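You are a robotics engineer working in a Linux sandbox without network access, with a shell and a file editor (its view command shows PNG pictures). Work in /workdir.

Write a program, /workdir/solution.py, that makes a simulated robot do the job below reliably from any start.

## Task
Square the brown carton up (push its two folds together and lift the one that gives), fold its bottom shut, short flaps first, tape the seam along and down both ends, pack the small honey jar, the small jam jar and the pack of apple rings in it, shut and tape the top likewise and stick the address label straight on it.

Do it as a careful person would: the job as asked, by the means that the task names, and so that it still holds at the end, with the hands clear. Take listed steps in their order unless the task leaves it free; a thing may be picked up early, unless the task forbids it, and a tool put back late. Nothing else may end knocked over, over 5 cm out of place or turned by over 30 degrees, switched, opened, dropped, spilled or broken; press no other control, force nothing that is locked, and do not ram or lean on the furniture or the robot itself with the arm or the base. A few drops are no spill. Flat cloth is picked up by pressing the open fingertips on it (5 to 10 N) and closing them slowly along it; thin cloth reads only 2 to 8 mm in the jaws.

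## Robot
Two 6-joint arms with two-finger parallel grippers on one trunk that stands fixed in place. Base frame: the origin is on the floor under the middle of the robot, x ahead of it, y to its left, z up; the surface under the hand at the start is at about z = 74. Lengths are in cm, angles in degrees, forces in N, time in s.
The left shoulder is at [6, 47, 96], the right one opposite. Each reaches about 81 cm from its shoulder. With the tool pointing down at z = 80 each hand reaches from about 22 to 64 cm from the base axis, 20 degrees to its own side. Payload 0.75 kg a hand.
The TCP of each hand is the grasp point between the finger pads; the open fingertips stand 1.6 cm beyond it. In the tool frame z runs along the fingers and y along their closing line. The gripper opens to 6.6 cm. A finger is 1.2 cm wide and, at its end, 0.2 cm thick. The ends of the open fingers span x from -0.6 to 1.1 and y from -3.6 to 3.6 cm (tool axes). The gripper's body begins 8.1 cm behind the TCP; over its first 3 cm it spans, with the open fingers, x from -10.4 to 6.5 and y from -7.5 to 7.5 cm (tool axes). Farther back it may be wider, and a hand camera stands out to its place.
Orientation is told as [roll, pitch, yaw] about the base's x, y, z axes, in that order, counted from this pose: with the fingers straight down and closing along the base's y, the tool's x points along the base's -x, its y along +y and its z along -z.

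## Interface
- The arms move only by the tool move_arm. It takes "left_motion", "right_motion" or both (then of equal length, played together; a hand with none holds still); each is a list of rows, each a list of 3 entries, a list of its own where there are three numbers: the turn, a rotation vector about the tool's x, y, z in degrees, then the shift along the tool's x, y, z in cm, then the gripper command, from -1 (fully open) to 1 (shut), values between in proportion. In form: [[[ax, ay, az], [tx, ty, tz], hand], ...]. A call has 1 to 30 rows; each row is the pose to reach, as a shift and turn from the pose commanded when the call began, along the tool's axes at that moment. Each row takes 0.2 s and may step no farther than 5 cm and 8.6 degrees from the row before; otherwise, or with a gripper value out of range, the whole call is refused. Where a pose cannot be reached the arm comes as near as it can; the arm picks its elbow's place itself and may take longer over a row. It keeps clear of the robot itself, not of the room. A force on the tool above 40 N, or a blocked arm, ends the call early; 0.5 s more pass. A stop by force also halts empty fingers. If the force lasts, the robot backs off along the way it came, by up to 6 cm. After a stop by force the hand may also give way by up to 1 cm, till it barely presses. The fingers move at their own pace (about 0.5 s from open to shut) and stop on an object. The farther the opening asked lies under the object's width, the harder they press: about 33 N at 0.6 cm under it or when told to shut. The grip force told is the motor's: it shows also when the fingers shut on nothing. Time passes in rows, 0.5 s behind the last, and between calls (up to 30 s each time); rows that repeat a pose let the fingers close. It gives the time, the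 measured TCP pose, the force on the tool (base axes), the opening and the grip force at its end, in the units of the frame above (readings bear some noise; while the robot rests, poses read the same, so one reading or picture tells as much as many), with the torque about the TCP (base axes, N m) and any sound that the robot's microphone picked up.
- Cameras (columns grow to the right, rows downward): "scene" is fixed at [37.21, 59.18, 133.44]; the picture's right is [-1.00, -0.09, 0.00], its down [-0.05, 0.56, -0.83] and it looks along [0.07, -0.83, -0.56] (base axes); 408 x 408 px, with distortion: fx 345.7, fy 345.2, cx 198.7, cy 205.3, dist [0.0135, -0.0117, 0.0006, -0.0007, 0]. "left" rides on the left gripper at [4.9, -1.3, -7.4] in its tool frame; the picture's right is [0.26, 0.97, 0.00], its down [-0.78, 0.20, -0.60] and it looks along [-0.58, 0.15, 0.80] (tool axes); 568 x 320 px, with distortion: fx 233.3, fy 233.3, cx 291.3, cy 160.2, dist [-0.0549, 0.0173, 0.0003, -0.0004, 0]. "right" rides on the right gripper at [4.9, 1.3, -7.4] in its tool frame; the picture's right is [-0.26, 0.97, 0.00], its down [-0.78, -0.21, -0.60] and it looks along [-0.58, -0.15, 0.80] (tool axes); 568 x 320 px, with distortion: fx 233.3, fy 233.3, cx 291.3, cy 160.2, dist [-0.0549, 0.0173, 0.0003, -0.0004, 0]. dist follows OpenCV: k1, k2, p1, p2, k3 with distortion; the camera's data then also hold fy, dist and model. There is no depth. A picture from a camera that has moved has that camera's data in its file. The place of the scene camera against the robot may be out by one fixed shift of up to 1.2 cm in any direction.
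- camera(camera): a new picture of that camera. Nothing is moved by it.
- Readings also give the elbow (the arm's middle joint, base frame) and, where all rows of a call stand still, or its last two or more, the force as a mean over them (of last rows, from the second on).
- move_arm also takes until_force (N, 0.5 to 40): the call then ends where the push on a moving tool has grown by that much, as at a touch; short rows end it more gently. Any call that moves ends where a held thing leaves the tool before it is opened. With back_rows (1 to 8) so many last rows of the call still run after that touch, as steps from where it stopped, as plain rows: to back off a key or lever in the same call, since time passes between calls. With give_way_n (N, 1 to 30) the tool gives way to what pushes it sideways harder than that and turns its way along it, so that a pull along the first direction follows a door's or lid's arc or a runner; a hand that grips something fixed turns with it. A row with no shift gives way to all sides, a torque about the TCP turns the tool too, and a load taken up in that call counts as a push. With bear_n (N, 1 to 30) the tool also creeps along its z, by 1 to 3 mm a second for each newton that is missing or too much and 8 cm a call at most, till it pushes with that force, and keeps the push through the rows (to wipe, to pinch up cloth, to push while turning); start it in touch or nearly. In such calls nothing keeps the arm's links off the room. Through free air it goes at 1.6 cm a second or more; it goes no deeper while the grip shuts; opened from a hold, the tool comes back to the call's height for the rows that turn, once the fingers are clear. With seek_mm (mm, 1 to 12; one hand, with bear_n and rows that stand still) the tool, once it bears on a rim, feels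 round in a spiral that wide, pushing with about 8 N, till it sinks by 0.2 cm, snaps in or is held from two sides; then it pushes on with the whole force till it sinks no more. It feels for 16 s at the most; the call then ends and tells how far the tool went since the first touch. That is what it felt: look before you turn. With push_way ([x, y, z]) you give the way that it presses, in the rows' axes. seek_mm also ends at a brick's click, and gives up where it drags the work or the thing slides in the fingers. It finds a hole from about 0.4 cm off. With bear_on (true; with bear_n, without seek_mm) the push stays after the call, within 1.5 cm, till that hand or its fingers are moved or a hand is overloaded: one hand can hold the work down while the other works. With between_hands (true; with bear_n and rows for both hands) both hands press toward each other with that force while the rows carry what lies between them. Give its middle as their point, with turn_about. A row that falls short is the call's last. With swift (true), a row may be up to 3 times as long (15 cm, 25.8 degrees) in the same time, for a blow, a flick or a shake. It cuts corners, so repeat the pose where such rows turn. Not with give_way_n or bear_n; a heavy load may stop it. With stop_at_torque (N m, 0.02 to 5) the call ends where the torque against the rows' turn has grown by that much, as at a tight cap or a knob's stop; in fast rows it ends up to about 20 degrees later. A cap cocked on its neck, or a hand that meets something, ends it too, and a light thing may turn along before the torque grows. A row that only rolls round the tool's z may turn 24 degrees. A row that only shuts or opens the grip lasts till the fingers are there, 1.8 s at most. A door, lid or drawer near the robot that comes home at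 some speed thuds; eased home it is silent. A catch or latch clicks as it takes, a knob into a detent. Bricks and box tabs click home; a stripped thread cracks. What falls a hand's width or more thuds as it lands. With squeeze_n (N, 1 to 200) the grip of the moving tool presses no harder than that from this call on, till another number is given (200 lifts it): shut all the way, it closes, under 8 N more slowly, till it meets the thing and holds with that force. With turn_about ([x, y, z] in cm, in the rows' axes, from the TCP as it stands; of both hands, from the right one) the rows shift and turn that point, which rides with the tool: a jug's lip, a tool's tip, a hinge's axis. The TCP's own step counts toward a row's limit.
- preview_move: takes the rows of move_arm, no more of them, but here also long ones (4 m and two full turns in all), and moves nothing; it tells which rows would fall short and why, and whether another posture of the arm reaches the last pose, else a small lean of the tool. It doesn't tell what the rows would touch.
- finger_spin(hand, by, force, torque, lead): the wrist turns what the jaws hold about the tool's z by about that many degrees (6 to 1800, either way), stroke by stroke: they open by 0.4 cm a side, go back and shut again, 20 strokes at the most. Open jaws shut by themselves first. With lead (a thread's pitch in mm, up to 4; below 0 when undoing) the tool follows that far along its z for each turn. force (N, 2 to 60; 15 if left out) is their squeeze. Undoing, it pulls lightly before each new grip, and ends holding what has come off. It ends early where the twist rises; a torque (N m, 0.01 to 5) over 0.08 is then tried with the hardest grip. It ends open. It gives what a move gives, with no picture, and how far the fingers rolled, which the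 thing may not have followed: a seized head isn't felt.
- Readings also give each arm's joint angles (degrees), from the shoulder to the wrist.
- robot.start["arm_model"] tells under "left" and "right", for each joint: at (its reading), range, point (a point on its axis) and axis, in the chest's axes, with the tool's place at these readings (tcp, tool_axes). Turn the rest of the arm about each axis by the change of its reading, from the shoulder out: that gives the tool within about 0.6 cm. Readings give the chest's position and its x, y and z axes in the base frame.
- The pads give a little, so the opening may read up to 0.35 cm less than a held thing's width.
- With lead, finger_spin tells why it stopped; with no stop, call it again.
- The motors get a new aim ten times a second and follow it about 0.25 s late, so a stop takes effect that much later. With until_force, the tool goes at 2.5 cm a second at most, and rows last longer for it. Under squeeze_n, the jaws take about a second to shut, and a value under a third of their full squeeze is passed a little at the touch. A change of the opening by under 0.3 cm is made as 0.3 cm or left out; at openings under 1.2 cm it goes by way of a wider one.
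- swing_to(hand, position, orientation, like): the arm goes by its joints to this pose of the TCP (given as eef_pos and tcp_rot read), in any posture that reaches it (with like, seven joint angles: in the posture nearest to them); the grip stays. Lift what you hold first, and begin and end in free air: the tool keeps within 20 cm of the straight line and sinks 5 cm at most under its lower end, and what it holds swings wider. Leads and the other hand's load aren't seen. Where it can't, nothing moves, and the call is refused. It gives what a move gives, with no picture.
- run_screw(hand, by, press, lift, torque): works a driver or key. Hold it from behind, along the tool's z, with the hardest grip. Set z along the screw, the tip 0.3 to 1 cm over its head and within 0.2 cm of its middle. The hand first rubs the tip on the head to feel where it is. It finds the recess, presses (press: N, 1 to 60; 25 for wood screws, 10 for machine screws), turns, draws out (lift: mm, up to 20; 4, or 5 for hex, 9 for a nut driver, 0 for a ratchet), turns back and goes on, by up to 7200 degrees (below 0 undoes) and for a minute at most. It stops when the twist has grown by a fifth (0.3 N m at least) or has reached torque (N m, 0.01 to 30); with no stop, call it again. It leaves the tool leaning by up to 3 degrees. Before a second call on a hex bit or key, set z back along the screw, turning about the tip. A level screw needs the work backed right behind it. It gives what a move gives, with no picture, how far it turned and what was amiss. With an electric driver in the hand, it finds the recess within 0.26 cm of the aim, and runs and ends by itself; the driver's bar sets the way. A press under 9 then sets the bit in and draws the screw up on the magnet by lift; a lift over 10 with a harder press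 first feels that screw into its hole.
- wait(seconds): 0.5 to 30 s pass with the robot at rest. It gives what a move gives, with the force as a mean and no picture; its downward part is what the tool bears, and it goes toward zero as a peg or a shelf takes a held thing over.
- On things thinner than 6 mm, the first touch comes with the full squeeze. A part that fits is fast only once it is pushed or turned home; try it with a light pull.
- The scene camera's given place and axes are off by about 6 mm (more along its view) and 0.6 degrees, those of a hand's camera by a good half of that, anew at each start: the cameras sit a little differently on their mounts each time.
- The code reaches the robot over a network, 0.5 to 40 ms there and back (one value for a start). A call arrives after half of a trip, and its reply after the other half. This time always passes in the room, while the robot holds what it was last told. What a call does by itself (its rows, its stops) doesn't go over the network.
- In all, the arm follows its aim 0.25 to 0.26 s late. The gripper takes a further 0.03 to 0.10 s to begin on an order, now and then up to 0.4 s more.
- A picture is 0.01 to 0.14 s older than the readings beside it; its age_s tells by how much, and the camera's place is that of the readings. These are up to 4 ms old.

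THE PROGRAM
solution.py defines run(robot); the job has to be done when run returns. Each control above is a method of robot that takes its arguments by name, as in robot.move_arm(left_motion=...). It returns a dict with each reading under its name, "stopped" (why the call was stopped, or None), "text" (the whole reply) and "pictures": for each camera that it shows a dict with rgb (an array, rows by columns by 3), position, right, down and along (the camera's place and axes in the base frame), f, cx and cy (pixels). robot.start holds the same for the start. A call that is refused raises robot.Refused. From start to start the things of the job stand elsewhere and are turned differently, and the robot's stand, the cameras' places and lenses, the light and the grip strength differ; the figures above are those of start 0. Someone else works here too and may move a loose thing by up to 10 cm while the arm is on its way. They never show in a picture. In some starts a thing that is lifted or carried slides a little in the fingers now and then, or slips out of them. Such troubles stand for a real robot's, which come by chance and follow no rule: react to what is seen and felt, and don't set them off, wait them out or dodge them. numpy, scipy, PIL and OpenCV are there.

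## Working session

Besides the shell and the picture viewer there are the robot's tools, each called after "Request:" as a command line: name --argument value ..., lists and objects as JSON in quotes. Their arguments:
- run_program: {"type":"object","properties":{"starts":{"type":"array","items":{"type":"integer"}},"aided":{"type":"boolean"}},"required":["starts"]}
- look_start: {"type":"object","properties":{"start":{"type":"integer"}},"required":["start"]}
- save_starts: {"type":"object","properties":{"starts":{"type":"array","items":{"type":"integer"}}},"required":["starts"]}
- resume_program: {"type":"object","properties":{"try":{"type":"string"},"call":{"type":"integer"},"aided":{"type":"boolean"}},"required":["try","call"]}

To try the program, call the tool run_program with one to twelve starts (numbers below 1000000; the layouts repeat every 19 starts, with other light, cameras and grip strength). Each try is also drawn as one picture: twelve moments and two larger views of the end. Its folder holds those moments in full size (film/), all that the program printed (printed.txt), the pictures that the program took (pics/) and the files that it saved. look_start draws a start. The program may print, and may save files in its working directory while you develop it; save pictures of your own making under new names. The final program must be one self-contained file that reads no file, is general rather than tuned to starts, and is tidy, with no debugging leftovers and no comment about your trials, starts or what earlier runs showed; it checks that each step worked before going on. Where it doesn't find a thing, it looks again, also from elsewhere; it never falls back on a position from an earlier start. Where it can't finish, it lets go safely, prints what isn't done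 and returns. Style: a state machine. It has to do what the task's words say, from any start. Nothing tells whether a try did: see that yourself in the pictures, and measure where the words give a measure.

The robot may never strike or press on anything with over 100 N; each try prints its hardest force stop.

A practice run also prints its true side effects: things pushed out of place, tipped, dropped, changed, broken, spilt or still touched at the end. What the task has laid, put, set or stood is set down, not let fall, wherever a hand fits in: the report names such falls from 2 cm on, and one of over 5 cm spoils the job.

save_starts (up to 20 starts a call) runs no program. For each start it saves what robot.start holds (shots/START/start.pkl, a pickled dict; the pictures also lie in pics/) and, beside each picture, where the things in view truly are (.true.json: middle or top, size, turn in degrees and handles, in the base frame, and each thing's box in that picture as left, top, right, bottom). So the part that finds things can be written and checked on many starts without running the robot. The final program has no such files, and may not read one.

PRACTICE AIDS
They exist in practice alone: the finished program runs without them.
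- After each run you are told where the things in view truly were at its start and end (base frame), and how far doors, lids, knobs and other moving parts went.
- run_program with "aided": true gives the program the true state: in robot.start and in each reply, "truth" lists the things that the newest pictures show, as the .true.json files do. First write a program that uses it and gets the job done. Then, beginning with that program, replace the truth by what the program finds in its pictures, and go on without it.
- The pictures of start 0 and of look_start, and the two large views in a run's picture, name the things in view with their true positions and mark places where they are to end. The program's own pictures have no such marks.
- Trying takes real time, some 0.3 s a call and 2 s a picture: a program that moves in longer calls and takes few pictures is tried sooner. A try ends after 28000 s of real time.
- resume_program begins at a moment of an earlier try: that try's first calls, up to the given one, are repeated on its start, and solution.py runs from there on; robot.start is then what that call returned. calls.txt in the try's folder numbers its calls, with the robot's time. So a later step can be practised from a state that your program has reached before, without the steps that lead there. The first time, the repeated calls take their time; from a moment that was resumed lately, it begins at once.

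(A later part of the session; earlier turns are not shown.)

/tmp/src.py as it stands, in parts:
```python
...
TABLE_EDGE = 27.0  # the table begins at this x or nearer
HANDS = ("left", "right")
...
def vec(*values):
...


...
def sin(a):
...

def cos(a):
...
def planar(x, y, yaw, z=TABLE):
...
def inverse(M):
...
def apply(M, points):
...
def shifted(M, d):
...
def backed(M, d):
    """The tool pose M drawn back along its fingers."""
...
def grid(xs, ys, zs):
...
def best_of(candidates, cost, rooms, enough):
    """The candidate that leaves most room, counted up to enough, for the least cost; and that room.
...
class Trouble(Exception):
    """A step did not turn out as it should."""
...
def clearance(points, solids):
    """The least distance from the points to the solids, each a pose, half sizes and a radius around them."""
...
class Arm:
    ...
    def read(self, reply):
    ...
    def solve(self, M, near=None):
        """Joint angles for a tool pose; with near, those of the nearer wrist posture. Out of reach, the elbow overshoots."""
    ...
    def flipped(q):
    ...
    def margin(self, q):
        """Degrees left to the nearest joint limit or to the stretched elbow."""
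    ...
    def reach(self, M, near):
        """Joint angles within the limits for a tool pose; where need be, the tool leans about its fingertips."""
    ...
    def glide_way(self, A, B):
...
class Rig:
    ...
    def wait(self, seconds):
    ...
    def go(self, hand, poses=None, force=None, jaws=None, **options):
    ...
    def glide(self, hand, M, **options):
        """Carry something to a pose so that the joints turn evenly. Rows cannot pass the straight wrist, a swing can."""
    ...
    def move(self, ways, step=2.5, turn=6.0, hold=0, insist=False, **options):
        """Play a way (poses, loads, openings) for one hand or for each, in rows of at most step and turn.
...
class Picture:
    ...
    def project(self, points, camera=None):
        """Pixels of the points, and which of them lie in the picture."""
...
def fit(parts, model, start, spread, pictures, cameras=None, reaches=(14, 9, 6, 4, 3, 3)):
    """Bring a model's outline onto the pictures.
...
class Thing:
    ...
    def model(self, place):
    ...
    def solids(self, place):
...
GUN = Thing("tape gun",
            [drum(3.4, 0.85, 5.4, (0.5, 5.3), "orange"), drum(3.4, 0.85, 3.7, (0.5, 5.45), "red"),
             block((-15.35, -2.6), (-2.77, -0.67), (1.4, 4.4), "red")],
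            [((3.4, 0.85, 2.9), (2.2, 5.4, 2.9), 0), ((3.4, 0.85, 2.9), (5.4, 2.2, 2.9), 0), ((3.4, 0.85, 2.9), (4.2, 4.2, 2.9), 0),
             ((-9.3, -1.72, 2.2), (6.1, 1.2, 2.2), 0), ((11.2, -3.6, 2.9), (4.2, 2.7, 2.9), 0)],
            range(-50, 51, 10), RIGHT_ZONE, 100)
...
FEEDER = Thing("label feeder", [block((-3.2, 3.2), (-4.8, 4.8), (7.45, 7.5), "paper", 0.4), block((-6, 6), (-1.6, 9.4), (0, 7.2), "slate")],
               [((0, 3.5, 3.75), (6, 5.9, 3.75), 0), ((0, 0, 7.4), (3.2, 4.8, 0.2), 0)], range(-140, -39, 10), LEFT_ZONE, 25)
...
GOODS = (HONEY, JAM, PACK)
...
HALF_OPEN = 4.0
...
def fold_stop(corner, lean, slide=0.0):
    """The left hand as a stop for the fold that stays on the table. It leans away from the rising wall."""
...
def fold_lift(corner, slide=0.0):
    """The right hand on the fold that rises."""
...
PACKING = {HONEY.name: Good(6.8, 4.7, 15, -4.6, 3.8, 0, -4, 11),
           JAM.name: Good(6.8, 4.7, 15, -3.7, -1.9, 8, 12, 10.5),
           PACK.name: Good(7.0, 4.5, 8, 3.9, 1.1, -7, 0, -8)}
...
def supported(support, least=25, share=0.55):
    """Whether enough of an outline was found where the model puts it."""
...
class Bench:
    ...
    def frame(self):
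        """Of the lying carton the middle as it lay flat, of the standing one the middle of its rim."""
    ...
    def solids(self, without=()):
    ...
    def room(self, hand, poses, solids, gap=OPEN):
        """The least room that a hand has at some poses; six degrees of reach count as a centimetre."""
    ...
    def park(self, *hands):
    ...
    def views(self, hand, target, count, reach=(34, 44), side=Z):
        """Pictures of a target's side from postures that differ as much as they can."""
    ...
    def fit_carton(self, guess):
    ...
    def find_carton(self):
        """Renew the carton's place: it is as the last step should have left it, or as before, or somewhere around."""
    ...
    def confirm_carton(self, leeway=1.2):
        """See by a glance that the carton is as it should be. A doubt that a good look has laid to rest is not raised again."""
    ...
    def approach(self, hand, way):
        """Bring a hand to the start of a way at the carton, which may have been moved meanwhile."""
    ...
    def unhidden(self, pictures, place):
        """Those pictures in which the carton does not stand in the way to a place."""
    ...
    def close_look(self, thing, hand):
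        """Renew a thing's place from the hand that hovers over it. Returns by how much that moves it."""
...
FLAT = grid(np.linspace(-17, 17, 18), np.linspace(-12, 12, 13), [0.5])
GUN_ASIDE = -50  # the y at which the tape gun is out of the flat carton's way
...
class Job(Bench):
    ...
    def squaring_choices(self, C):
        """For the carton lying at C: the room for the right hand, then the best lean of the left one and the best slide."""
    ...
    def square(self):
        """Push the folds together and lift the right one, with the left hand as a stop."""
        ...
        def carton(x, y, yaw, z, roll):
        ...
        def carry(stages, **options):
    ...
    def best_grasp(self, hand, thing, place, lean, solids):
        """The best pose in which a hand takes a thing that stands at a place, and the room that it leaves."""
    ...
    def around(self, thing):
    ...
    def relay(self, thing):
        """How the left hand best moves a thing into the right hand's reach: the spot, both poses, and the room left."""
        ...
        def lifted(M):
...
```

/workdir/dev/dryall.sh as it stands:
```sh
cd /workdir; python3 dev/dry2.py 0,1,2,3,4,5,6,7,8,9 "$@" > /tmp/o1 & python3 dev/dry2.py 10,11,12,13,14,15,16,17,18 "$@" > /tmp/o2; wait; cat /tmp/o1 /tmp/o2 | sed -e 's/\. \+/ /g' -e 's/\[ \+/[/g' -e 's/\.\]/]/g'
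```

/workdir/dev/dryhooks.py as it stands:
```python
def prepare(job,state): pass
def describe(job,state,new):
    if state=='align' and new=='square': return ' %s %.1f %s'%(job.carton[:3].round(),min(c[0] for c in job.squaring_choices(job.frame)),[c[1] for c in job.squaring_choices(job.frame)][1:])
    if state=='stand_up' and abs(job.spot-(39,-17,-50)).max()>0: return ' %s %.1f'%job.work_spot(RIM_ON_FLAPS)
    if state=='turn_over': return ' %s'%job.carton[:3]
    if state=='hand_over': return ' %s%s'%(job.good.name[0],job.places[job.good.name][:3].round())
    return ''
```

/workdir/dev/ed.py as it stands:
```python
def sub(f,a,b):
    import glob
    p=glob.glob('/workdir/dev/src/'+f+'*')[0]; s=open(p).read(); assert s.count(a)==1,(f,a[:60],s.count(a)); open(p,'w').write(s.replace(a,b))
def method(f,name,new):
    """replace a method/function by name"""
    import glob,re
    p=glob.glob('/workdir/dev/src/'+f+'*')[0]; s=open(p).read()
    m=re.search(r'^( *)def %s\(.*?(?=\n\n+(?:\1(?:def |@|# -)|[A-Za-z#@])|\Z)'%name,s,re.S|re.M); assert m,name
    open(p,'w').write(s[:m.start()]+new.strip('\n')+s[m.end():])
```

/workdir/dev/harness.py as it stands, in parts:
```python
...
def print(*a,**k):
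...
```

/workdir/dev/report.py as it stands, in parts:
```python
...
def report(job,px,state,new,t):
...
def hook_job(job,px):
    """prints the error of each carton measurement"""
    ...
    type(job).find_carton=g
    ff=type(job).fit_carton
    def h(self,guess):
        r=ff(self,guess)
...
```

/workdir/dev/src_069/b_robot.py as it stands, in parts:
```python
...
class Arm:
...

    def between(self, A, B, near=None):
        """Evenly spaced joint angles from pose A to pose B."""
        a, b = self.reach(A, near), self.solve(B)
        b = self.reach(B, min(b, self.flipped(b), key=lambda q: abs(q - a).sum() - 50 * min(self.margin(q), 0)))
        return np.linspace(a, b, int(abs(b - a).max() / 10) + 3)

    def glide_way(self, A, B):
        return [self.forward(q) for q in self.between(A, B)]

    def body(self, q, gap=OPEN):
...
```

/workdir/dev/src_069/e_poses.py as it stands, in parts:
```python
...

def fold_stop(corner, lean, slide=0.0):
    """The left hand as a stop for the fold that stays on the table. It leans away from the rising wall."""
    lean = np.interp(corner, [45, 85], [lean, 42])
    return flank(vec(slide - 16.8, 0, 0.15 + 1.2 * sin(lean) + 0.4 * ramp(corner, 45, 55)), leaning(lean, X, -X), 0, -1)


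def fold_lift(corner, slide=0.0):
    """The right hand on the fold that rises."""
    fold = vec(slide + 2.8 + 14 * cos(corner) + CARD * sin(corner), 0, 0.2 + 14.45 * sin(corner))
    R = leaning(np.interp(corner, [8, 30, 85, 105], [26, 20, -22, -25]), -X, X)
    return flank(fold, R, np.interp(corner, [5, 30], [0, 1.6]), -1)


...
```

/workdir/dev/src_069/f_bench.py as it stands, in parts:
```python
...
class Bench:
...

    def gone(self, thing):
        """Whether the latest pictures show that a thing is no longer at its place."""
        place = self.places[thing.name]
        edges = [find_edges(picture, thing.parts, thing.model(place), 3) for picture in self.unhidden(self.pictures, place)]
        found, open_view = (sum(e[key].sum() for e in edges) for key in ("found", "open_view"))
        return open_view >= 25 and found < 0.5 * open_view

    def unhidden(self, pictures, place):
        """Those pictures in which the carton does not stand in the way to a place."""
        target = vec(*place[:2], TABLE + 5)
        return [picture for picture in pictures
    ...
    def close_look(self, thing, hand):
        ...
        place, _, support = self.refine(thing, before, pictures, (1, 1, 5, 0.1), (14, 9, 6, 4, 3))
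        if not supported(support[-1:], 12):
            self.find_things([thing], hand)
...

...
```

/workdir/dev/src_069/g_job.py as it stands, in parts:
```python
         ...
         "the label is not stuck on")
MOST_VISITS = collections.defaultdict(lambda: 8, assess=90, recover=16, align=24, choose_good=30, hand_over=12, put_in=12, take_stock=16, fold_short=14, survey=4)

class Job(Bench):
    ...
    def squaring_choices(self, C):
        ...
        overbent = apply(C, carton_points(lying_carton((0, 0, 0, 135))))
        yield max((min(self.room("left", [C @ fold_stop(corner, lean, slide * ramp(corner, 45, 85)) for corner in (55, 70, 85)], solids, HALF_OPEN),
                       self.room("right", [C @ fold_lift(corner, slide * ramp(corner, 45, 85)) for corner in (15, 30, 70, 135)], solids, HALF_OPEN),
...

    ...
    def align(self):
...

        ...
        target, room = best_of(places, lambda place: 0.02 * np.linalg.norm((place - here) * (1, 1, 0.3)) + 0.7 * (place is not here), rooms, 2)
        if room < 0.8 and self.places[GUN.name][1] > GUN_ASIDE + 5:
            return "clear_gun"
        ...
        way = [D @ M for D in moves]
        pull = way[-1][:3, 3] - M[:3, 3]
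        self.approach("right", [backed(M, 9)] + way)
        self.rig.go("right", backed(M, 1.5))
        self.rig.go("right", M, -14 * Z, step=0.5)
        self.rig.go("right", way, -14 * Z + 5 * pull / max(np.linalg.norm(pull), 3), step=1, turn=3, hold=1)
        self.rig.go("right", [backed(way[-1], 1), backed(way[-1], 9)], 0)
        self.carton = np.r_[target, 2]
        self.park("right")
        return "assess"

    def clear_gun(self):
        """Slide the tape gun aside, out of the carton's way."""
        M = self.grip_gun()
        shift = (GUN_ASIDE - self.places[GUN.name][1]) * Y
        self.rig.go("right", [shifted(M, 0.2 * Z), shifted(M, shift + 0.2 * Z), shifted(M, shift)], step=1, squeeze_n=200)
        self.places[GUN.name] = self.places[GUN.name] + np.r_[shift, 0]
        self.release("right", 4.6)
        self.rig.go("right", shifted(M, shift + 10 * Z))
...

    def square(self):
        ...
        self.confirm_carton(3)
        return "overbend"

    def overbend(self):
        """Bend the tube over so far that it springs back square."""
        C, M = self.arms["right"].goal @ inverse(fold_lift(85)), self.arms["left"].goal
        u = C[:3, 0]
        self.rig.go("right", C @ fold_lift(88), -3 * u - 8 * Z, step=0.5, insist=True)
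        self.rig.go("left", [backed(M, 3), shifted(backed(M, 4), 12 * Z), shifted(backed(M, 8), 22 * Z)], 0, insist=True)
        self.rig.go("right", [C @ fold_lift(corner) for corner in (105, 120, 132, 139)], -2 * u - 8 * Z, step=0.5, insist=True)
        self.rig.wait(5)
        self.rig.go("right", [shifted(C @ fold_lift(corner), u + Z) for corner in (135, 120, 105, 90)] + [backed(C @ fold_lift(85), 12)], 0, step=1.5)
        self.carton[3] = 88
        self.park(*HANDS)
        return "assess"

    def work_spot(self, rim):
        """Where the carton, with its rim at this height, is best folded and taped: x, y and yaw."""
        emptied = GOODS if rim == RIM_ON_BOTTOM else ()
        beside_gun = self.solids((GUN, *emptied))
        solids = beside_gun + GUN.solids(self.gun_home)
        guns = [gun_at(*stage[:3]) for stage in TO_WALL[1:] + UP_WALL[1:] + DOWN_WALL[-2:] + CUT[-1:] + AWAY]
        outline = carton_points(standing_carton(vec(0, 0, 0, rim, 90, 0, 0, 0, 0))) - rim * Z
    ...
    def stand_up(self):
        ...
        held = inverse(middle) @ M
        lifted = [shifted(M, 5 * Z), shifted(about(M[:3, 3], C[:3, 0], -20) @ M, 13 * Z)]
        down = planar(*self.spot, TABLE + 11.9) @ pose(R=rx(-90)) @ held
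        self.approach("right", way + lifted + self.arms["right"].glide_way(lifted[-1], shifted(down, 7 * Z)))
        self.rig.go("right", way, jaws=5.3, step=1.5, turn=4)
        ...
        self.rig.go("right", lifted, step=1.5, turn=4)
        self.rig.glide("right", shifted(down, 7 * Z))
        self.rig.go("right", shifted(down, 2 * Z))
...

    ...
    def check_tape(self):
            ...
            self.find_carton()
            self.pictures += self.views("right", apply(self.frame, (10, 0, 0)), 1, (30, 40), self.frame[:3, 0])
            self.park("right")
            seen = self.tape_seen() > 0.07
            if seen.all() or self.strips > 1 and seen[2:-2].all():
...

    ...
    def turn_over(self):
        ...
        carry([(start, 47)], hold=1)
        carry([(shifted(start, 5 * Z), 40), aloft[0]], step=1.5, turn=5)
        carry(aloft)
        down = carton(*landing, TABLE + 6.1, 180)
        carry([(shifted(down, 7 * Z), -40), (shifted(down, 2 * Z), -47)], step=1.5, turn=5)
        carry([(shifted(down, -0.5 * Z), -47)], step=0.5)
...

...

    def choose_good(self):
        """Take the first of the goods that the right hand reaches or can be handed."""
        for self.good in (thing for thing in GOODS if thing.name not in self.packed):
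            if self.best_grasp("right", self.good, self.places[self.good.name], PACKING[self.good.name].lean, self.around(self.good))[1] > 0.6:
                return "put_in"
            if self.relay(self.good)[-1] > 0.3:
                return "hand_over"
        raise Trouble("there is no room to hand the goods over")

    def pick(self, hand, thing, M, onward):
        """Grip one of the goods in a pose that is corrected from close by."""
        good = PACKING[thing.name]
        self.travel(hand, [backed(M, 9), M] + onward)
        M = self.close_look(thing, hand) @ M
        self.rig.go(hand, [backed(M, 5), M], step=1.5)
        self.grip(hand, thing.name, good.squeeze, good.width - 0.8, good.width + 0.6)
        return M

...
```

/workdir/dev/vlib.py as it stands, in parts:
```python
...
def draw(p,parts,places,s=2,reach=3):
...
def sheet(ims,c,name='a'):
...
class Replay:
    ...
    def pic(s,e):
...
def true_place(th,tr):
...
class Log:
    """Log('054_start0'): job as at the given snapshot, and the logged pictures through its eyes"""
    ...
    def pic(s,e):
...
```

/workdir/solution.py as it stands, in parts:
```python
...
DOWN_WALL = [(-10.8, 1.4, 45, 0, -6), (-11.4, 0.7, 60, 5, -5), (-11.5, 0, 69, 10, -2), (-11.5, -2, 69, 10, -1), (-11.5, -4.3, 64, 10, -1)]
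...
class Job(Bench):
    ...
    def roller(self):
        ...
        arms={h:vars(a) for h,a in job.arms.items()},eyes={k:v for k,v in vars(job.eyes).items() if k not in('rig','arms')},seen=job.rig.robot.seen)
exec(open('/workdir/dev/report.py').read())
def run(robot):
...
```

```bash
cd /workdir && cat > /tmp/e1.py <<'EOF'
exec(open('/workdir/dev/ed.py').read())
# 1 overbend
sub('e','lean = np.interp(corner, [45, 85], [lean, 42])','lean = np.interp(corner, [45, 85, 95], [lean, 42, 47])')
sub('e','''    """The right hand on the fold that rises."""''','''    """The right hand on the fold that rises. Near upright it presses from above, so that the tube does not slide away."""''')
sub('e','np.interp(corner, [8, 30, 85, 105], [26, 20, -22, -25])','np.interp(corner, [8, 30, 85, 95, 112, 130], [26, 20, -22, -35, -35, -25])')
sub('e','np.interp(corner, [5, 30], [0, 1.6])','np.interp(corner, [5, 30, 85, 95], [0, 1.6, 1.6, 2.1])')
sub('g','for corner in (55, 70, 85)], solids, HALF_OPEN),','for corner in (55, 70, 85, 95)], solids, HALF_OPEN),')
method('g','overbend','''
    def overbend(self):
        """Bend the tube over so far that it springs back square."""
        C = self.arms["right"].goal @ inverse(fold_lift(85))
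        M, u = self.arms["left"].goal @ inverse(fold_stop(85)) @ fold_stop(95), C[:3, 0]
        self.rig.move({"left": (M, u, None), "right": (C @ fold_lift(95), -3 * u - 8 * Z, None)}, step=0.5, turn=3, insist=True)
        self.carton[3] = 95
        self.rig.wait(4)
        self.rig.go("left", backed(M, 3), 0, step=0.5, insist=True)
        self.rig.go("left", [shifted(backed(M, 4), 12 * Z), shifted(backed(M, 8), 22 * Z)], insist=True)
        self.confirm_carton(3)
        self.rig.go("right", [C @ fold_lift(corner) for corner in (105, 112, 122, 132, 139)], -2 * u - 8 * Z, step=0.5, insist=True)
        self.rig.wait(5)
        back = [shifted(C @ fold_lift(corner), u + Z) for corner in (135, 120, 105, 90)]
        self.rig.go("right", back + [backed(C @ fold_lift(85), 12)], 0, step=1.5)
        self.carton[3] = 88
        self.park(*HANDS)
        return "assess"
''')
sub('e','def fold_stop(corner, lean, slide=0.0):','def fold_stop(corner, lean=20, slide=0.0):')
# 2 choose_good
method('g','choose_good','''
    def choose_good(self):
        """Choose the first of the goods that the right hand reaches or is handed with ease, or else the easiest."""
        def rooms(option):
            thing, state = option
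            if state == "put_in":
                yield self.best_grasp("right", thing, self.places[thing.name], PACKING[thing.name].lean, self.around(thing))[1]
            else:
                yield self.relay(thing)[-1] - 0.3

        options = [(thing, state) for thing in GOODS if thing.name not in self.packed for state in ("put_in", "hand_over")]
        (self.good, state), room = best_of(options, lambda option: 0, rooms, 0.6)
        if room < -0.3:
            raise Trouble("there is no room to take the goods")
        return state
''')
# 3 close look
sub('f','if not supported(support[-1:], 12):','if not supported(support[-1:], 7, 0.35):')
sub('g','''        M = self.close_look(thing, hand) @ M
        self.rig.go(hand, [backed(M, 5), M], step=1.5)
''','''        self.rig.go(hand, backed(M, 4.5), step=1.5)
        M = self.close_look(thing, hand) @ M
        self.rig.go(hand, [backed(M, 4), M], step=1)
''')
method('f','gone','''
    def gone(self, thing):
        """Whether the latest pictures show that a thing is no longer at its place."""
        before = self.places[thing.name]
        pictures = self.unhidden(self.pictures, before)
        if not pictures:
            return False
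        place, _, support = fit(thing.parts, thing.model, before, (1, 1, 5, 0.1), pictures, reaches=(6, 4, 3))
        return support[:, 1].sum() >= 25 and (not supported(support, 0, 0.5) or np.linalg.norm(place[:2] - before[:2]) > 1.5)
''')
# 4 align closed loop
sub('g','''        pull = way[-1][:3, 3] - M[:3, 3]
        self.approach("right", [backed(M, 9)] + way)
        self.rig.go("right", backed(M, 1.5))
        self.rig.go("right", M, -14 * Z, step=0.5)
        self.rig.go("right", way, -14 * Z + 5 * pull / max(np.linalg.norm(pull), 3), step=1, turn=3, hold=1)
        self.rig.go("right", [backed(way[-1], 1), backed(way[-1], 9)], 0)
        self.carton = np.r_[target, 2]
        self.park("right")
        return "assess"
''','''        self.approach("right", [backed(M, 9)] + way)
        self.rig.go("right", backed(M, 1.5))
        self.rig.go("right", M, -14 * Z, step=0.5)
        for _ in range(3):
            pull = way[-1][:3, 3] - way[0][:3, 3]
            self.rig.go("right", way, -14 * Z + 5 * pull / max(np.linalg.norm(pull), 3), step=1, turn=3, hold=1)
            self.carton = np.r_[target, 2]
            self.find_carton()
            M = way[-1]
            way = [M, planar(*target) @ inverse(self.frame) @ M]
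            if np.all(abs(self.carton[:3] - target) < (0.7, 0.7, 2.5)) or self.room("right", way[1:], solids) < 0:
                break
        self.rig.go("right", [backed(M, 1), backed(M, 9)], 0)
        self.park("right")
        return "assess"
''')
# 5 turn_over
sub('g','carry([(shifted(start, 5 * Z), 40), aloft[0]], step=1.5, turn=5)','carry([(shifted(start, 5 * Z), 40), aloft[0]], step=1, turn=2.5)')
sub('g','(shifted(down, 2 * Z), -47)], step=1.5, turn=5)','(shifted(down, 2 * Z), -47)], step=1, turn=2.5)')
# 6 between
method('b','between','''
    def between(self, A, B, near=None):
        """Evenly spaced joint angles from pose A to pose B, in those wrist postures that lie closest together."""
        a, b = self.solve(A, near), self.solve(B)
        pairs = itertools.product([a, self.flipped(a)] if near is None else [a], [b, self.flipped(b)])
        a, b = min(pairs, key=lambda pair: abs(pair[1] - pair[0]).sum() - 50 * sum(min(self.margin(q), 0) for q in pair))
        a, b = self.reach(A, a), self.reach(B, b)
        return np.linspace(a, b, int(abs(b - a).max() / 10) + 3)
''')
sub('g','C[:3, 0], -20) @ M, 13 * Z)]','C[:3, 0], -20) @ M, 16 * Z)]')
sub('g','glide_way(lifted[-1], shifted(down, 7 * Z))','glide_way(lifted[-1], shifted(down, 9 * Z))')
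sub('g','self.rig.glide("right", shifted(down, 7 * Z))','self.rig.glide("right", shifted(down, 9 * Z))')
# 7 check tape
sub('g','''            self.pictures += self.views("right", apply(self.frame, (10, 0, 0)), 1, (30, 40), self.frame[:3, 0])
            self.park("right")
''','''            for hand, end in zip(HANDS, (-1, 1)):
                self.pictures += self.views(hand, apply(self.frame, (10 * end, 0, 0)), 1, (30, 40), end * self.frame[:3, 0])
                self.park(hand)
''')
EOF
python3 /tmp/e1.py && time bash dev/dryall.sh
```

```text
0 align [51 -18 -72] 1.9 [20, 4] | turn_over [39 -17 -130] | hand_over h[36 1 0] | hand_over j[34 1 0] | hand_over p[30 -0 -90] n=373
1 align [42 -20 -48] 1.6 [15, 8] | turn_over [41 -18 -130] | hand_over j[34 4 0] | hand_over p[34 4 10] n=358
2 align [44 -24 -48] 1.8 [25, 4] | turn_over [37 -26 -120] | hand_over h[40 2 0] n=347
3 align [50 -12 -66] 1.3 [15, 12] | turn_over [39 -17 -125] | hand_over h[32 1 0] | hand_over j[34 1 0] | hand_over p[34 2 -70] n=372
4 clear_gun [roomr -1.1@1544] | align [42 -20 -48] 1.6 [20, 8] | stand_up [39 -16 -50] 2.0 | turn_over [36 -22 -135] | hand_over h[34 1 0] | hand_over j[34 1 0] | hand_over p[34 2 -30] n=382
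5 align [44 -24 -48] 1.8 [25, 4] | turn_over [40 -18 -125] | hand_over h[32 1 0] | hand_over j[34 1 0] | hand_over p[34 2 -70] n=374
6 align [50 -14 -72] 1.8 [15, 8] | turn_over [39 -19 -125] | hand_over h[36 1 0] | hand_over j[34 1 0] | hand_over p[32 2 -10] n=372
7 align [42 -23 -48] 1.9 [20, 4] | turn_over [40 -19 -125] | hand_over h[36 1 0] | hand_over j[34 1 0] | hand_over p[31 -0 -10] n=372
8 align [44 -17 -48] 1.3 [15, 12] | turn_over [39 -21 -125] | hand_over h[31 1 0] | hand_over j[31 -0 0] | hand_over p[31 1 -70] n=376
9 align [42 -26 -48] 1.5 [25, 4] | turn_over [42 -25 -110] | hand_over h[40 2 0] n=348
10 clear_gun [easr -10.8@1545, roomr -1.1@1542] | align [51 -17 -72] 1.9 [20, 4] | turn_over [39 -17 -140] | hand_over h[36 1 0] | hand_over j[34 1 0] | hand_over p[32 2 -30] n=381
11 clear_gun [roomr -1.2@1544] | align [46 -11 -90] 1.8 [20, 8] | turn_over [38 -17 -125] | hand_over h[32 1 0] | hand_over j[34 1 0] | hand_over p[34 2 -70] n=381
12 align [44 -23 -48] 1.7 [20, 4] | turn_over [38 -17 -125] | hand_over h[32 1 0] | hand_over j[34 1 0] | hand_over p[34 2 -70] n=371
13 clear_gun [roomr -1.2@1542] | align [50 -18 -72] 1.9 [20, 4] | turn_over [39 -17 -125] | hand_over h[32 1 0] | hand_over j[34 1 0] | hand_over p[34 2 -70] n=379
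14 align [42 -18 -48] 1.4 [20, 4] | turn_over [39 -18 -125] | hand_over h[32 1 0] | hand_over j[34 1 0] | hand_over p[34 2 -30] n=369
15 align [44 -14 -48] 1.1 [20, 0] | turn_over [36 -18 -125] | hand_over h[32 1 0] | hand_over j[34 1 0] | hand_over p[34 2 -70] n=372
16 align [40 -24 -96] 0.3 [25, 0] | square [rooml -0.4@1573] | overbend [rooml -1.5@1595] | stand_up [38 -20 -46] 2.0 [roomr -0.6@1639] | turn_over [41 -22 -135] | hand_over h[43 -0 0] | hand_over p[34 1 -90] n=361
17 align [44 -24 -48] 1.8 [25, 4] | turn_over [37 -18 -125] | hand_over h[32 1 0] | hand_over j[34 1 0] | hand_over p[34 2 -70] n=372
18 align [51 -12 -72] 1.4 [20, 8] | turn_over [39 -17 -125] | hand_over h[32 1 0] | hand_over j[34 1 0] | hand_over p[34 2 -70] n=371
real	1m41.116s
user	3m15.018s
sys	0m0.288s
```

```bash
cd /workdir && cat > /tmp/t2.py <<'EOF'
import sys; sys.argv=['x','16','stop=align']
exec(open('/workdir/dev/dry2.py').read())
print(job.carton, {k:v.round() for k,v in job.places.items()})
res=[]
for place in grid(np.arange(36, 55, 1.5), np.arange(-32, -4, 1.5), range(-120, -29, 6)):
    C=planar(*place); e=apply(C, grid([-19], [-2, 2], [0]))[:, 0].min() - TABLE_EDGE + 1
    columns = [(M, half + 30 * Z, radius) for M, half, radius in job.solids()]
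    a=clearance(apply(C,FLAT),columns)
    if e<0 or a<0.2: continue
    r=[]
    for room,ch in job.squaring_choices(C):
        r.append((room,ch))
        if room<0: break
    res.append((min(x[0] for x in r),place,e,a,r))
res.sort(key=lambda x:-x[0])
for x in res[:8]: print('%.1f'%x[0],x[1],'edge %.1f apart %.1f'%x[2:4],[(round(a,1),b) for a,b in x[4]])
EOF
python3 /tmp/t2.py; python3 dev/laydraw.py 16
```

```text
16  n=3
[ 45.38 -24.17 -91.     2.  ] {'tape gun': array([ 45., -52.,   5.,  74.]), 'label feeder': array([ 50.,   7., -78.,  74.]), 'board': array([ 35.,   6., -11.,  74.]), 'honey jar': array([ 36.,  13., -11.,  75.]), 'jam jar': array([ 35.,   6., -11.,  75.]), 'pack of apple rings': array([ 33.,  -1., -11.,  75.])}
0.4 [ 42.  -24.5 -48. ] edge 1.8 apart 0.3 [(np.float64(2.4), 0), (np.float64(0.9), 15), (np.float64(0.4), 8)]
0.3 [ 40.5 -24.5 -96. ] edge 14.5 apart 2.3 [(np.float64(1.0), 0), (np.float64(0.3), 25), (np.float64(0.3), 0)]
0.1 [ 40.5 -26.  -48. ] edge 0.3 apart 0.5 [(np.float64(0.6), 0), (np.float64(1.0), 20), (np.float64(0.1), 4)]
0.1 [ 43.5 -24.5 -48. ] edge 3.3 apart 0.5 [(np.float64(1.9), 0), (np.float64(0.9), 20), (np.float64(0.1), 8)]
-0.0 [ 42. -26. -48.] edge 1.8 apart 0.3 [(np.float64(2.1), 0), (np.float64(0.9), 20), (np.float64(-0.0), 4)]
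-0.0 [ 43.5 -24.5 -42. ] edge 2.0 apart 0.7 [(np.float64(0.5), 0), (np.float64(0.9), 20), (np.float64(-0.0), 4)]
-0.0 [ 49.5 -24.5 -72. ] edge 15.7 apart 2.0 [(np.float64(0.2), 0), (np.float64(0.3), 25), (np.float64(-0.0), 4)]
-0.0 [ 51.  -24.5 -72. ] edge 17.2 apart 1.5 [(np.float64(0.5), 0), (np.float64(0.1), 25), (np.float64(-0.0), 4)]
```

View /workdir/view/a.png

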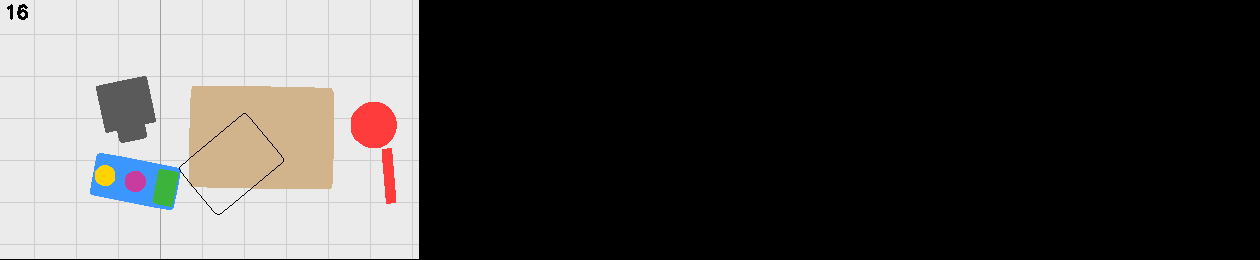

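```bash
cd /workdir && python3 dev/brief.py 069 35 6 | sed 's/moved [^|]*| //g'; diff <(sed -n '/def squaring_choices/,/def best_pinch/p' dev/src_069/g_job.py) <(sed -n '/def squaring_choices/,/def best_pinch/p' dev/src/g_job.py); cat dev/laydraw.py
```

```text
== 35 (L16) 37m 76 survey off(0.2 0.4 0.5) | take_stock | 115(45.7 -23.7 -90.3 2.0) | align | 129(43.8 -24.8 -62.3 2.0) | align
9c9
<         yield max((min(self.room("left", [C @ fold_stop(corner, lean, slide * ramp(corner, 45, 85)) for corner in (55, 70, 85)], solids, HALF_OPEN),
---
>         yield max((min(self.room("left", [C @ fold_stop(corner, lean, slide * ramp(corner, 45, 85)) for corner in (55, 70, 85, 95)], solids, HALF_OPEN),
exec(open('/workdir/dev/vlib.py').read())
LAY=pickle.load(open('/workdir/dev/layouts.pkl','rb'))
def top(st,extra=(),k=4.2):
    im=np.full((int(62*k),int(100*k),3),235,'uint8')
    def P(p): p=np.array(p)[...,:2]; return np.stack([(38-p[...,1])*k,(78-p[...,0])*k],-1).round().astype(np.int32)
    for x in range(20,80,10): cv2.line(im,tuple(P((x,38))),tuple(P((x,-62))),(205,205,205))
    for y in range(-60,40,10): cv2.line(im,tuple(P((16,y))),tuple(P((78,y))),(160,160,160) if y==0 else (205,205,205))
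    def hull(pts,c,f=True):
        h=cv2.convexHull(P(pts)); (cv2.fillConvexPoly(im,h,c) if f else cv2.polylines(im,[h],True,c))
    hull(carton_points(lying_carton(LAY[st]['flat'])),(140,180,210))
    for th,c in((BOARD,(255,150,60)),(FEEDER,(90,90,90)),(GUN,(60,60,255)),(HONEY,(0,210,255)),(JAM,(160,60,200)),(PACK,(60,180,60))):
        for part,M in zip(th.parts,th.model(LAY[st]['places'][th.name])):
            if part.colour!='hidden': hull(apply(M,part.points),c)
    hull(carton_points(standing_carton(vec(39,-17,-50,90,90,0,0,0,0))),(0,0,0),False)
    for e in extra: hull(e,(255,0,255),False)
    cv2.putText(im,str(st),(4,18),0,.6,(0,0,0),2); im[:,-1]=0; im[-1]=0
    return im
if __name__=='__main__': sheet([top(int(s)) for s in sys.argv[1].split(',')],3)
```

```bash
cd /workdir && cat > /tmp/e1.py <<'EOF'
exec(open('/workdir/dev/ed.py').read())
sub('g','self.places[GUN.name][1] > GUN_ASIDE + 5:','self.places[GUN.name][1] > GUN_ASIDE - 5:')
sub('g','shift = (GUN_ASIDE - self.places[GUN.name][1]) * Y','shift = min(GUN_ASIDE - self.places[GUN.name][1], -7) * Y')
EOF
python3 /tmp/e1.py; python3 dev/dry2.py 16; sed -i "s/^print(job.carton/job.places['tape gun'][1]=-59\nprint(job.carton/" /tmp/t2.py; python3 /tmp/t2.py
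```

```text
16 clear_gun [roomr -1.2@1542] | align [ 42. -28. -48.] 0.9 [25, 4] | stand_up [ 38. -20. -46.] 2.0 | turn_over [  41.  -22. -135.] | hand_over h[43. -0.  0.] | hand_over p[ 34.   1. -90.] n=369
16  n=3
[ 45.38 -24.17 -91.     2.  ] {'tape gun': array([ 45., -59.,   5.,  74.]), 'label feeder': array([ 50.,   7., -78.,  74.]), 'board': array([ 35.,   6., -11.,  74.]), 'honey jar': array([ 36.,  13., -11.,  75.]), 'jam jar': array([ 35.,   6., -11.,  75.]), 'pack of apple rings': array([ 33.,  -1., -11.,  75.])}
0.9 [ 42. -26. -42.] edge 0.5 apart 0.9 [(np.float64(1.5), 0), (np.float64(1.0), 25), (np.float64(0.9), 4)]
0.9 [ 42.  -27.5 -48. ] edge 1.8 apart 2.6 [(np.float64(2.5), 0), (np.float64(0.9), 25), (np.float64(0.9), 4)]
0.9 [ 40.5 -27.5 -48. ] edge 0.3 apart 2.0 [(np.float64(3.1), 0), (np.float64(1.2), 25), (np.float64(0.9), 4)]
0.7 [ 42. -29. -54.] edge 3.2 apart 4.4 [(np.float64(2.4), 0), (np.float64(0.7), 25), (np.float64(0.7), 4)]
0.7 [ 43.5 -27.5 -48. ] edge 3.3 apart 3.7 [(np.float64(1.9), 0), (np.float64(0.7), 25), (np.float64(0.7), 4)]
0.6 [ 43.5 -26.  -42. ] edge 2.0 apart 1.3 [(np.float64(0.6), 0), (np.float64(0.8), 25), (np.float64(0.7), 4)]
0.6 [ 39. -26. -54.] edge 0.2 apart 0.9 [(np.float64(3.7), 0), (np.float64(1.1), 15), (np.float64(0.6), 8)]
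0.4 [ 42.  -24.5 -48. ] edge 1.8 apart 0.3 [(np.float64(2.6), 0), (np.float64(0.9), 15), (np.float64(0.4), 8)]
```

```bash
cd /workdir && cat > /tmp/t3.py <<'EOF'
exec(open('/workdir/dev/vlib.py').read())
rng=np.random.default_rng(1)
for st in sys.argv[1].split(','):
    run='069_start'+st; fs=sorted(glob.glob('/workdir/runs/%s/snap_*_assess.pkl'%run)); fa=[]; n=0; det=collections.Counter(); tot=collections.Counter()
    for k in range(0,len(fs),2):
        lg=Log(run,'assess',k); job=lg.job; n0=lg.snap['n']
        es=[e for e in lg.log if e['kind']=='pic' and n0<e['n']<=n0+5 and e['state']=='assess']
        if len(es)<3 or job.gun_home is None: continue
        job.pictures=[lg.pic(e) for e in es]
        job.carton=job.fit_carton(job.carton)[0]
        for th in (GUN,FEEDER,*GOODS):
            if th.name in job.places:
                n+=1
                if job.gone(th): fa.append((n0,th.name[:5]))
                p=job.places[th.name].copy(); a=rng.uniform(0,360); job.places[th.name]=p+np.r_[rng.uniform(3,8)*vec(cos(a),sin(a)),0,0]
                tot[th.name[:5]]+=1; det[th.name[:5]]+=job.gone(th); job.places[th.name]=p
    print(st,n,'false',fa,' '.join('%s %d/%d'%(k,det[k],tot[k]) for k in tot),flush=True)
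EOF
(python3 /tmp/t3.py 19,22,23,6 > /tmp/o1 & python3 /tmp/t3.py 30,35,17,29 > /tmp/o2; wait; cat /tmp/o1 /tmp/o2)
```

```text
19 48 false [] tape  12/12 label 12/12 honey 7/7 jam j 6/8 pack  9/9
22 48 false [] tape  12/12 label 11/12 honey 4/7 jam j 7/8 pack  9/9
23 68 false [(113, 'label'), (160, 'label'), (201, 'label'), (230, 'label'), (258, 'label'), (479, 'label'), (522, 'label'), (595, 'label'), (640, 'label'), (683, 'label'), (726, 'label'), (767, 'label'), (857, 'label')] tape  16/16 label 16/16 honey 0/11 jam j 4/12 pack  13/13
6 58 false [] tape  14/14 label 14/14 honey 9/9 jam j 7/10 pack  11/11
30 48 false [] tape  12/12 label 11/12 honey 5/7 jam j 6/8 pack  9/9
35 59 false [] tape  14/14 label 13/14 honey 10/10 jam j 6/10 pack  10/11
17 58 false [] tape  14/14 label 7/14 honey 3/9 jam j 7/10 pack  11/11
29 75 false [] tape  15/15 label 14/15 honey 14/15 jam j 7/15 pack  15/15
```

```bash
cd /workdir && cat > /tmp/t4.py <<'EOF'
exec(open('/workdir/dev/vlib.py').read())
run='069_start23'; lg=Log(run,'assess',0); job=lg.job; n0=lg.snap['n']
es=[e for e in lg.log if e['kind']=='pic' and n0<e['n']<=n0+5 and e['state']=='assess']
P=[lg.pic(e) for e in es]; before=job.places[FEEDER.name]; P=job.unhidden(P,before)
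place,_,sup=fit(FEEDER.parts,FEEDER.model,before,(1,1,5,.1),P,reaches=(6,4,3)); print(before,place,sup,true_place(FEEDER,lg.tr))
ims=[]
for p in P:
    im=draw(p,FEEDER.parts,FEEDER.model(place),3); c=(p.project(vec(*before[:2],80))[0]*3).astype(int); c=np.maximum(c,150)
    ims.append(im[c[1]-150:c[1]+150,c[0]-150:c[0]+150])
sheet([i for i in ims if i.size],3)
EOF
python3 /tmp/t4.py
```

```text
[ 52.29  16.28 -87.27  74.05] [ 52.32  16.4  -86.61  74.08] [[ 20 252]
 [146 148]
 [  0   0]] [ 52.6  16.1 -87.   74. ]
```

```bash
cd /workdir && cat > /tmp/e1.py <<'EOF'
exec(open('/workdir/dev/ed.py').read())
sub('f','''        return support[:, 1].sum() >= 25 and (not supported(support, 0, 0.5) or np.linalg.norm(place[:2] - before[:2]) > 1.5)''',
'''        shares = [found / open_view for found, open_view in support if open_view >= 12]
        return bool(shares) and (max(shares) < 0.55 or np.linalg.norm(place[:2] - before[:2]) > 1.5)''')
EOF
python3 /tmp/e1.py; (python3 /tmp/t3.py 19,22,23,6,21 > /tmp/o1 & python3 /tmp/t3.py 30,35,17,29,28 > /tmp/o2; wait; cat /tmp/o1 /tmp/o2)
```

```text
19 48 false [] tape  12/12 label 12/12 honey 7/7 jam j 6/8 pack  8/9
22 48 false [] tape  12/12 label 9/12 honey 7/7 jam j 8/8 pack  8/9
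23 68 false [] tape  16/16 label 14/16 honey 3/11 jam j 7/12 pack  13/13
6 58 false [] tape  13/14 label 14/14 honey 9/9 jam j 4/10 pack  11/11
21 75 false [] tape  15/15 label 14/15 honey 13/15 jam j 10/15 pack  14/15
30 48 false [] tape  12/12 label 10/12 honey 6/7 jam j 5/8 pack  8/9
35 59 false [] tape  14/14 label 13/14 honey 9/10 jam j 4/10 pack  9/11
17 58 false [] tape  14/14 label 8/14 honey 9/9 jam j 7/10 pack  11/11
29 75 false [] tape  15/15 label 14/15 honey 15/15 jam j 8/15 pack  14/15
28 70 false [] tape  14/14 label 14/14 honey 10/14 jam j 7/14 pack  12/14
```

```bash
cd /workdir && python3 - <<'EOF'
p='/workdir/dev/report.py'; s=open(p).read()
s=s.replace('''    ff=type(job).fit_carton
''','''    rr=type(job).roll
    def roll(self,stages,*a,**k):
        if 'fine' not in OPTIONS or not(stages is DOWN_WALL or stages is CUT): return rr(self,stages,*a,**k)
        if stages is DOWN_WALL: stages=[stages[:3],stages[3:4]]+[[tuple(vec(*stages[3])*(1-s)+vec(*stages[4])*s)] for s in(.3,.55,.8,1)]
        else: stages=[[x] for x in stages]
        for x in stages: rr(self,x,*a,**k); px.heard+='%.1f|'%self.roller()[2]
    type(job).roll=roll
    ff=type(job).fit_carton
''')
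open(p,'w').write(s)
EOF
python3 dev/build.py quiet=1 minutes=80 fine=1 && python3 -c "import ast;ast.parse(open('/workdir/solution.py').read())"
```

```text
(no output)
```

Request:
run_program --starts '[24,26,27,31,33,34,37,20,21,28,29,51]' --aided true

```text
start 24: the program ran to its end; ended at 1632 s after 1162 calls; force stops 1, the hardest at 41 N; side effects: none; picture: runs/074_start24/film.png
truly, at the start (base frame, cm): small honey jar middle [51.8, 6.0, 78.2], turned -119.0 degrees; brown carton inside top [49.7, -19.4, 81.3], turned -92.0 degrees; small jam jar middle [45.4, 9.5, 78.2], turned -119.0 degrees; pack of apple rings middle [39.0, 13.1, 78.3], turned -119.0 degrees; address label middle [63.1, 9.8, 81.5], turned -111.0 degrees; farm goods board middle [45.4, 9.5, 74.4], turned -119.0 degrees; brown carton left bottom flap middle [46.0, -16.3, 74.8], turned to 0.0 degrees (shut 90.0, open 0.0); brown carton front bottom flap middle [45.5, -19.3, 74.2], turned to 0.0 degrees (shut 90.0, open 0.0); brown carton back bottom flap middle [45.1, -33.3, 75.1], turned to 0.0 degrees (shut 90.0, open 0.0); brown carton left wall middle [53.9, -16.5, 74.8], turned to 2.0 degrees (shut 90.0, open 0.0); brown carton right bottom flap middle [45.4, -36.3, 74.4], turned to -0.0 degrees (shut 90.0, open 0.0); brown carton back wall middle [53.5, -33.5, 75.1], turned to 178.0 degrees (shut 90.0, open 0.0); brown carton right wall middle [53.4, -36.6, 74.4], turned to 2.0 degrees (shut 90.0, open 0.0); label feeder middle [66.4, 8.6, 77.7], turned -111.0 degrees; brown carton left top flap middle [61.9, -16.8, 74.8], turned to 0.0 degrees (shut 90.0, open 0.0); brown carton front top flap middle [62.2, -19.8, 74.2], turned to 0.0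 degrees (shut 90.0, open 0.0)
truly, at the end (base frame, cm): brown carton middle [35.8, -21.7, 85.9], turned -47.0 degrees; small honey jar middle [51.8, 6.0, 78.2], turned -119.0 degrees; brown carton inside top [41.1, -16.9, 90.1], turned -47.0 degrees; small jam jar middle [45.4, 9.5, 78.2], turned -119.0 degrees; pack of apple rings middle [39.0, 13.1, 78.3], turned -119.0 degrees; address label middle [63.1, 9.8, 81.5], turned -111.0 degrees; farm goods board middle [45.4, 9.5, 74.4], turned -119.0 degrees; brown carton left bottom flap middle [36.6, -12.0, 90.3], turned to 90.0 degrees (shut 90.0, open 0.0); brown carton left wall middle [34.2, -9.4, 85.9], turned to 89.8 degrees (shut 90.0, open 0.0); brown carton back bottom flap middle [43.7, -14.4, 90.7], turned to 90.3 degrees (shut 90.0, open 0.0); brown carton back wall middle [46.4, -12.0, 85.9], turned to 90.2 degrees (shut 90.0, open 0.0); brown carton front bottom flap middle [38.4, -19.3, 90.7], turned to 90.3 degrees (shut 90.0, open 0.0); brown carton left top flap middle [34.2, -9.4, 77.9], turned to -0.0 degrees (shut 90.0, open 0.0); brown carton right bottom flap middle [45.6, -21.7, 90.3], turned to 90.0 degrees (shut 90.0, open 0.0); label feeder middle [66.4, 8.6, 77.7], turned -111.0 degrees; brown carton back top flap middle [46.3, -12.1, 77.5], turned to 1.6 degrees (shut 90.0, open 0.0)
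truly, parts that move: brown carton left bottom flap turns from 90 (shut) to 0 (open) degrees: 0 at the start, 0 to 101.6 on the way, 90 at the end; brown carton front bottom flap turns from 90 (shut) to 0 (open) degrees: 0 at the start, -0.3 to 90.3 on the way, 90.3 at the end; brown carton back bottom flap turns from 90 (shut) to 0 (open) degrees: 0 at the start, -1.6 to 90.4 on the way, 90.3 at the end; brown carton left wall turns from 90 (shut) to 0 (open) degrees: 2 at the start, 2 to 135 on the way, 89.8 at the end; brown carton right bottom flap turns from 90 (shut) to 0 (open) degrees: -0 at the start, -0.1 to 105.3 on the way, 90 at the end; brown carton back wall turns from 90 (shut) to 0 (open) degrees: 178 at the start, 45 to 178 on the way, 90.2 at the end; brown carton right wall turns from 90 (shut) to 0 (open) degrees: 2 at the start, 2 to 135 on the way, 89.8 at the end; brown carton left top flap turns from 90 (shut) to 0 (open) degrees: 0 at the start, 0 to 0 on the way, -0 at the end

start 26: the program ran to its end; ended at 1131 s after 732 calls; force stops 0; side effects: none; picture: runs/074_start26/film.png
truly, at the start (base frame, cm): brown carton middle [50.6, -15.6, 74.2], turned -70.0 degrees; small honey jar middle [45.4, 9.5, 78.2], turned -89.0 degrees; brown carton inside top [46.7, -17.1, 81.3], turned -70.0 degrees; small jam jar middle [38.1, 9.4, 78.2], turned -89.0 degrees; pack of apple rings middle [30.7, 9.3, 78.3], turned -89.0 degrees; address label middle [57.6, 8.6, 81.5], turned -89.0 degrees; brown carton left bottom flap middle [42.1, -15.6, 74.8], turned to 0.0 degrees (shut 90.0, open 0.0); brown carton front bottom flap middle [42.8, -18.5, 74.2], turned to 0.0 degrees (shut 90.0, open 0.0); brown carton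 back bottom flap middle [47.6, -31.6, 75.1], turned to 0.0 degrees (shut 90.0, open 0.0); brown carton left wall middle [49.6, -12.8, 74.8], turned to 2.0 degrees (shut 90.0, open 0.0); brown carton back wall middle [55.5, -28.7, 75.1], turned to 178.0 degrees (shut 90.0, open 0.0); farm goods board middle [38.1, 9.4, 74.4], turned -89.0 degrees; brown carton left top flap middle [57.1, -10.0, 74.8], turned to 0.0 degrees (shut 90.0, open 0.0); brown carton front top flap middle [58.5, -12.7, 74.2], turned to 0.0 degrees (shut 90.0, open 0.0); brown carton back top flap middle [63.3, -25.8, 75.1], turned to 0.0 degrees (shut 90.0, open 0.0); red tape gun middle [43.3, -55.2, 76.9], turned 9.0 degrees
truly, at the end (base frame, cm): brown carton middle [44.6, -13.2, 79.0], turned -50.0 degrees; address label middle [41.6, -15.6, 84.0], turned -139.0 degrees; brown carton right top flap middle [43.5, -23.0, 83.4], turned to 90.0 degrees (shut 90.0, open 0.0); brown carton back top flap middle [36.5, -20.3, 83.8], turned to 90.2 degrees (shut 90.0, open 0.0); brown carton right wall middle [45.8, -25.7, 79.0], turned to 89.7 degrees (shut 90.0, open 0.0); brown carton back wall middle [33.7, -22.6, 79.0], turned to 90.3 degrees (shut 90.0, open 0.0); brown carton front top flap middle [41.9, -15.6, 83.8], turned to 90.3 degrees (shut 90.0, open 0.0); red tape gun middle [43.5, -55.3, 76.9], turned 9.0 degrees; farm goods board middle [38.0, 9.4, 74.4], turned -89.0 degrees; brown carton left top flap middle [34.9, -12.9, 83.4], turned to 90.0 degrees (shut 90.0, open 0.0); label feeder middle [61.1, 8.6, 77.7], turned -89.0 degrees; brown carton left wall middle [32.6, -10.2, 79.0], turned to 89.7 degrees (shut 90.0, open 0.0)
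truly, parts that move: brown carton left bottom flap turns from 90 (shut) to 0 (open) degrees: 0 at the start, -0.2 to 100.7 on the way, 89.8 at the end; brown carton front bottom flap turns from 90 (shut) to 0 (open) degrees: 0 at the start, 0 to 90.3 on the way, 90.1 at the end; brown carton back bottom flap turns from 90 (shut) to 0 (open) degrees: 0 at the start, -1.5 to 90.4 on the way, 90 at the end; brown carton left wall turns from 90 (shut) to 0 (open) degrees: 2 at the start, 2 to 135 on the way, 89.7 at the end; brown carton back wall turns from 90 (shut) to 0 (open) degrees: 178 at the start, 45 to 178 on the way, 90.3 at the end; brown carton left top flap turns from 90 (shut) to 0 (open) degrees: 0 at the start, -1.5 to 101.8 on the way, 90 at the end; brown carton front top flap turns from 90 (shut) to 0 (open) degrees: 0 at the start, -1.1 to 90.4 on the way, 90.3 at the end; brown carton back top flap turns from 90 (shut) to 0 (open) degrees: 0 at the start, -0.5 to 90.4 on the way, 90.2 at the end

start 27: the program ran to its end; ended at 1190 s after 766 calls; force stops 0; side effects: none; picture: runs/074_start27/film.png
truly, at the start (base frame, cm): brown carton middle [49.6, -10.2, 74.2], turned -86.0 degrees; small honey jar middle [50.3, 12.1, 78.2], turned -80.0 degrees; brown carton inside top [45.4, -10.5, 81.3], turned -86.0 degrees; small jam jar middle [43.1, 10.9, 78.2], turned -80.0 degrees; pack of apple rings middle [35.8, 9.6, 78.3], turned -80.0 degrees; address label middle [62.7, 11.4, 81.5], turned -83.0 degrees; brown carton left bottom flap middle [41.4, -7.7, 74.8], turned to 0.0 degrees (shut 90.0, open 0.0); brown carton front bottom flap middle [41.2, -10.8, 74.2], turned to 0.0 degrees (shut 90.0, open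 0.0); brown carton back bottom flap middle [42.2, -24.7, 75.1], turned to 0.0 degrees (shut 90.0, open 0.0); brown carton left wall middle [49.4, -7.2, 74.8], turned to 2.0 degrees (shut 90.0, open 0.0); farm goods board middle [43.1, 10.9, 74.4], turned -80.0 degrees; brown carton back wall middle [50.5, -24.2, 75.1], turned to 178.0 degrees (shut 90.0, open 0.0); brown carton left top flap middle [57.4, -6.7, 74.8], turned to 0.0 degrees (shut 90.0, open 0.0); brown carton front top flap middle [58.0, -9.7, 74.2], turned to 0.0 degrees (shut 90.0, open 0.0); brown carton back top flap middle [58.9, -23.6, 75.1], turned to 0.0 degrees (shut 90.0, open 0.0); label feeder middle [66.2, 11.8, 77.7], turned -83.0 degrees
truly, at the end (base frame, cm): brown carton middle [44.4, -12.9, 79.0], turned -50.0 degrees; address label middle [41.4, -15.4, 84.0], turned -141.0 degrees; brown carton right top flap middle [43.2, -22.6, 83.4], turned to 90.0 degrees (shut 90.0, open 0.0); brown carton back top flap middle [36.2, -19.9, 83.8], turned to 90.2 degrees (shut 90.0, open 0.0); brown carton right wall middle [45.5, -25.3, 79.0], turned to 89.5 degrees (shut 90.0, open 0.0); red tape gun middle [52.1, -45.3, 76.9], turned 2.0 degrees; brown carton back wall middle [33.4, -22.2, 79.0], turned to 90.5 degrees (shut 90.0, open 0.0); brown carton front top flap middle [41.7, -15.2, 83.8], turned to 90.3 degrees (shut 90.0, open 0.0); brown carton left top flap middle [34.7, -12.4, 83.4], turned to 90.0 degrees (shut 90.0, open 0.0); brown carton left wall middle [32.4, -9.7, 79.0], turned to 89.5 degrees (shut 90.0, open 0.0)
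truly, parts that move: brown carton left bottom flap turns from 90 (shut) to 0 (open) degrees: 0 at the start, 0 to 101.2 on the way, 89.8 at the end; brown carton front bottom flap turns from 90 (shut) to 0 (open) degrees: 0 at the start, -0.4 to 90.4 on the way, 90.1 at the end; brown carton back bottom flap turns from 90 (shut) to 0 (open) degrees: 0 at the start, -8.4 to 90.4 on the way, 90.1 at the end; brown carton left wall turns from 90 (shut) to 0 (open) degrees: 2 at the start, 2 to 134.7 on the way, 89.5 at the end; brown carton back wall turns from 90 (shut) to 0 (open) degrees: 178 at the start, 45.3 to 178 on the way, 90.5 at the end; brown carton left top flap turns from 90 (shut) to 0 (open) degrees: 0 at the start, -1.9 to 102.3 on the way, 90 at the end; brown carton front top flap turns from 90 (shut) to 0 (open) degrees: 0 at the start, -1.6 to 90.4 on the way, 90.3 at the end; brown carton back top flap turns from 90 (shut) to 0 (open) degrees: 0 at the start, -0.3 to 90.4 on the way, 90.2 at the end

start 31: the program ran to its end; ended at 1285 s after 846 calls; force stops 1, the hardest at 40 N; side effects: none; picture: runs/074_start31/film.png
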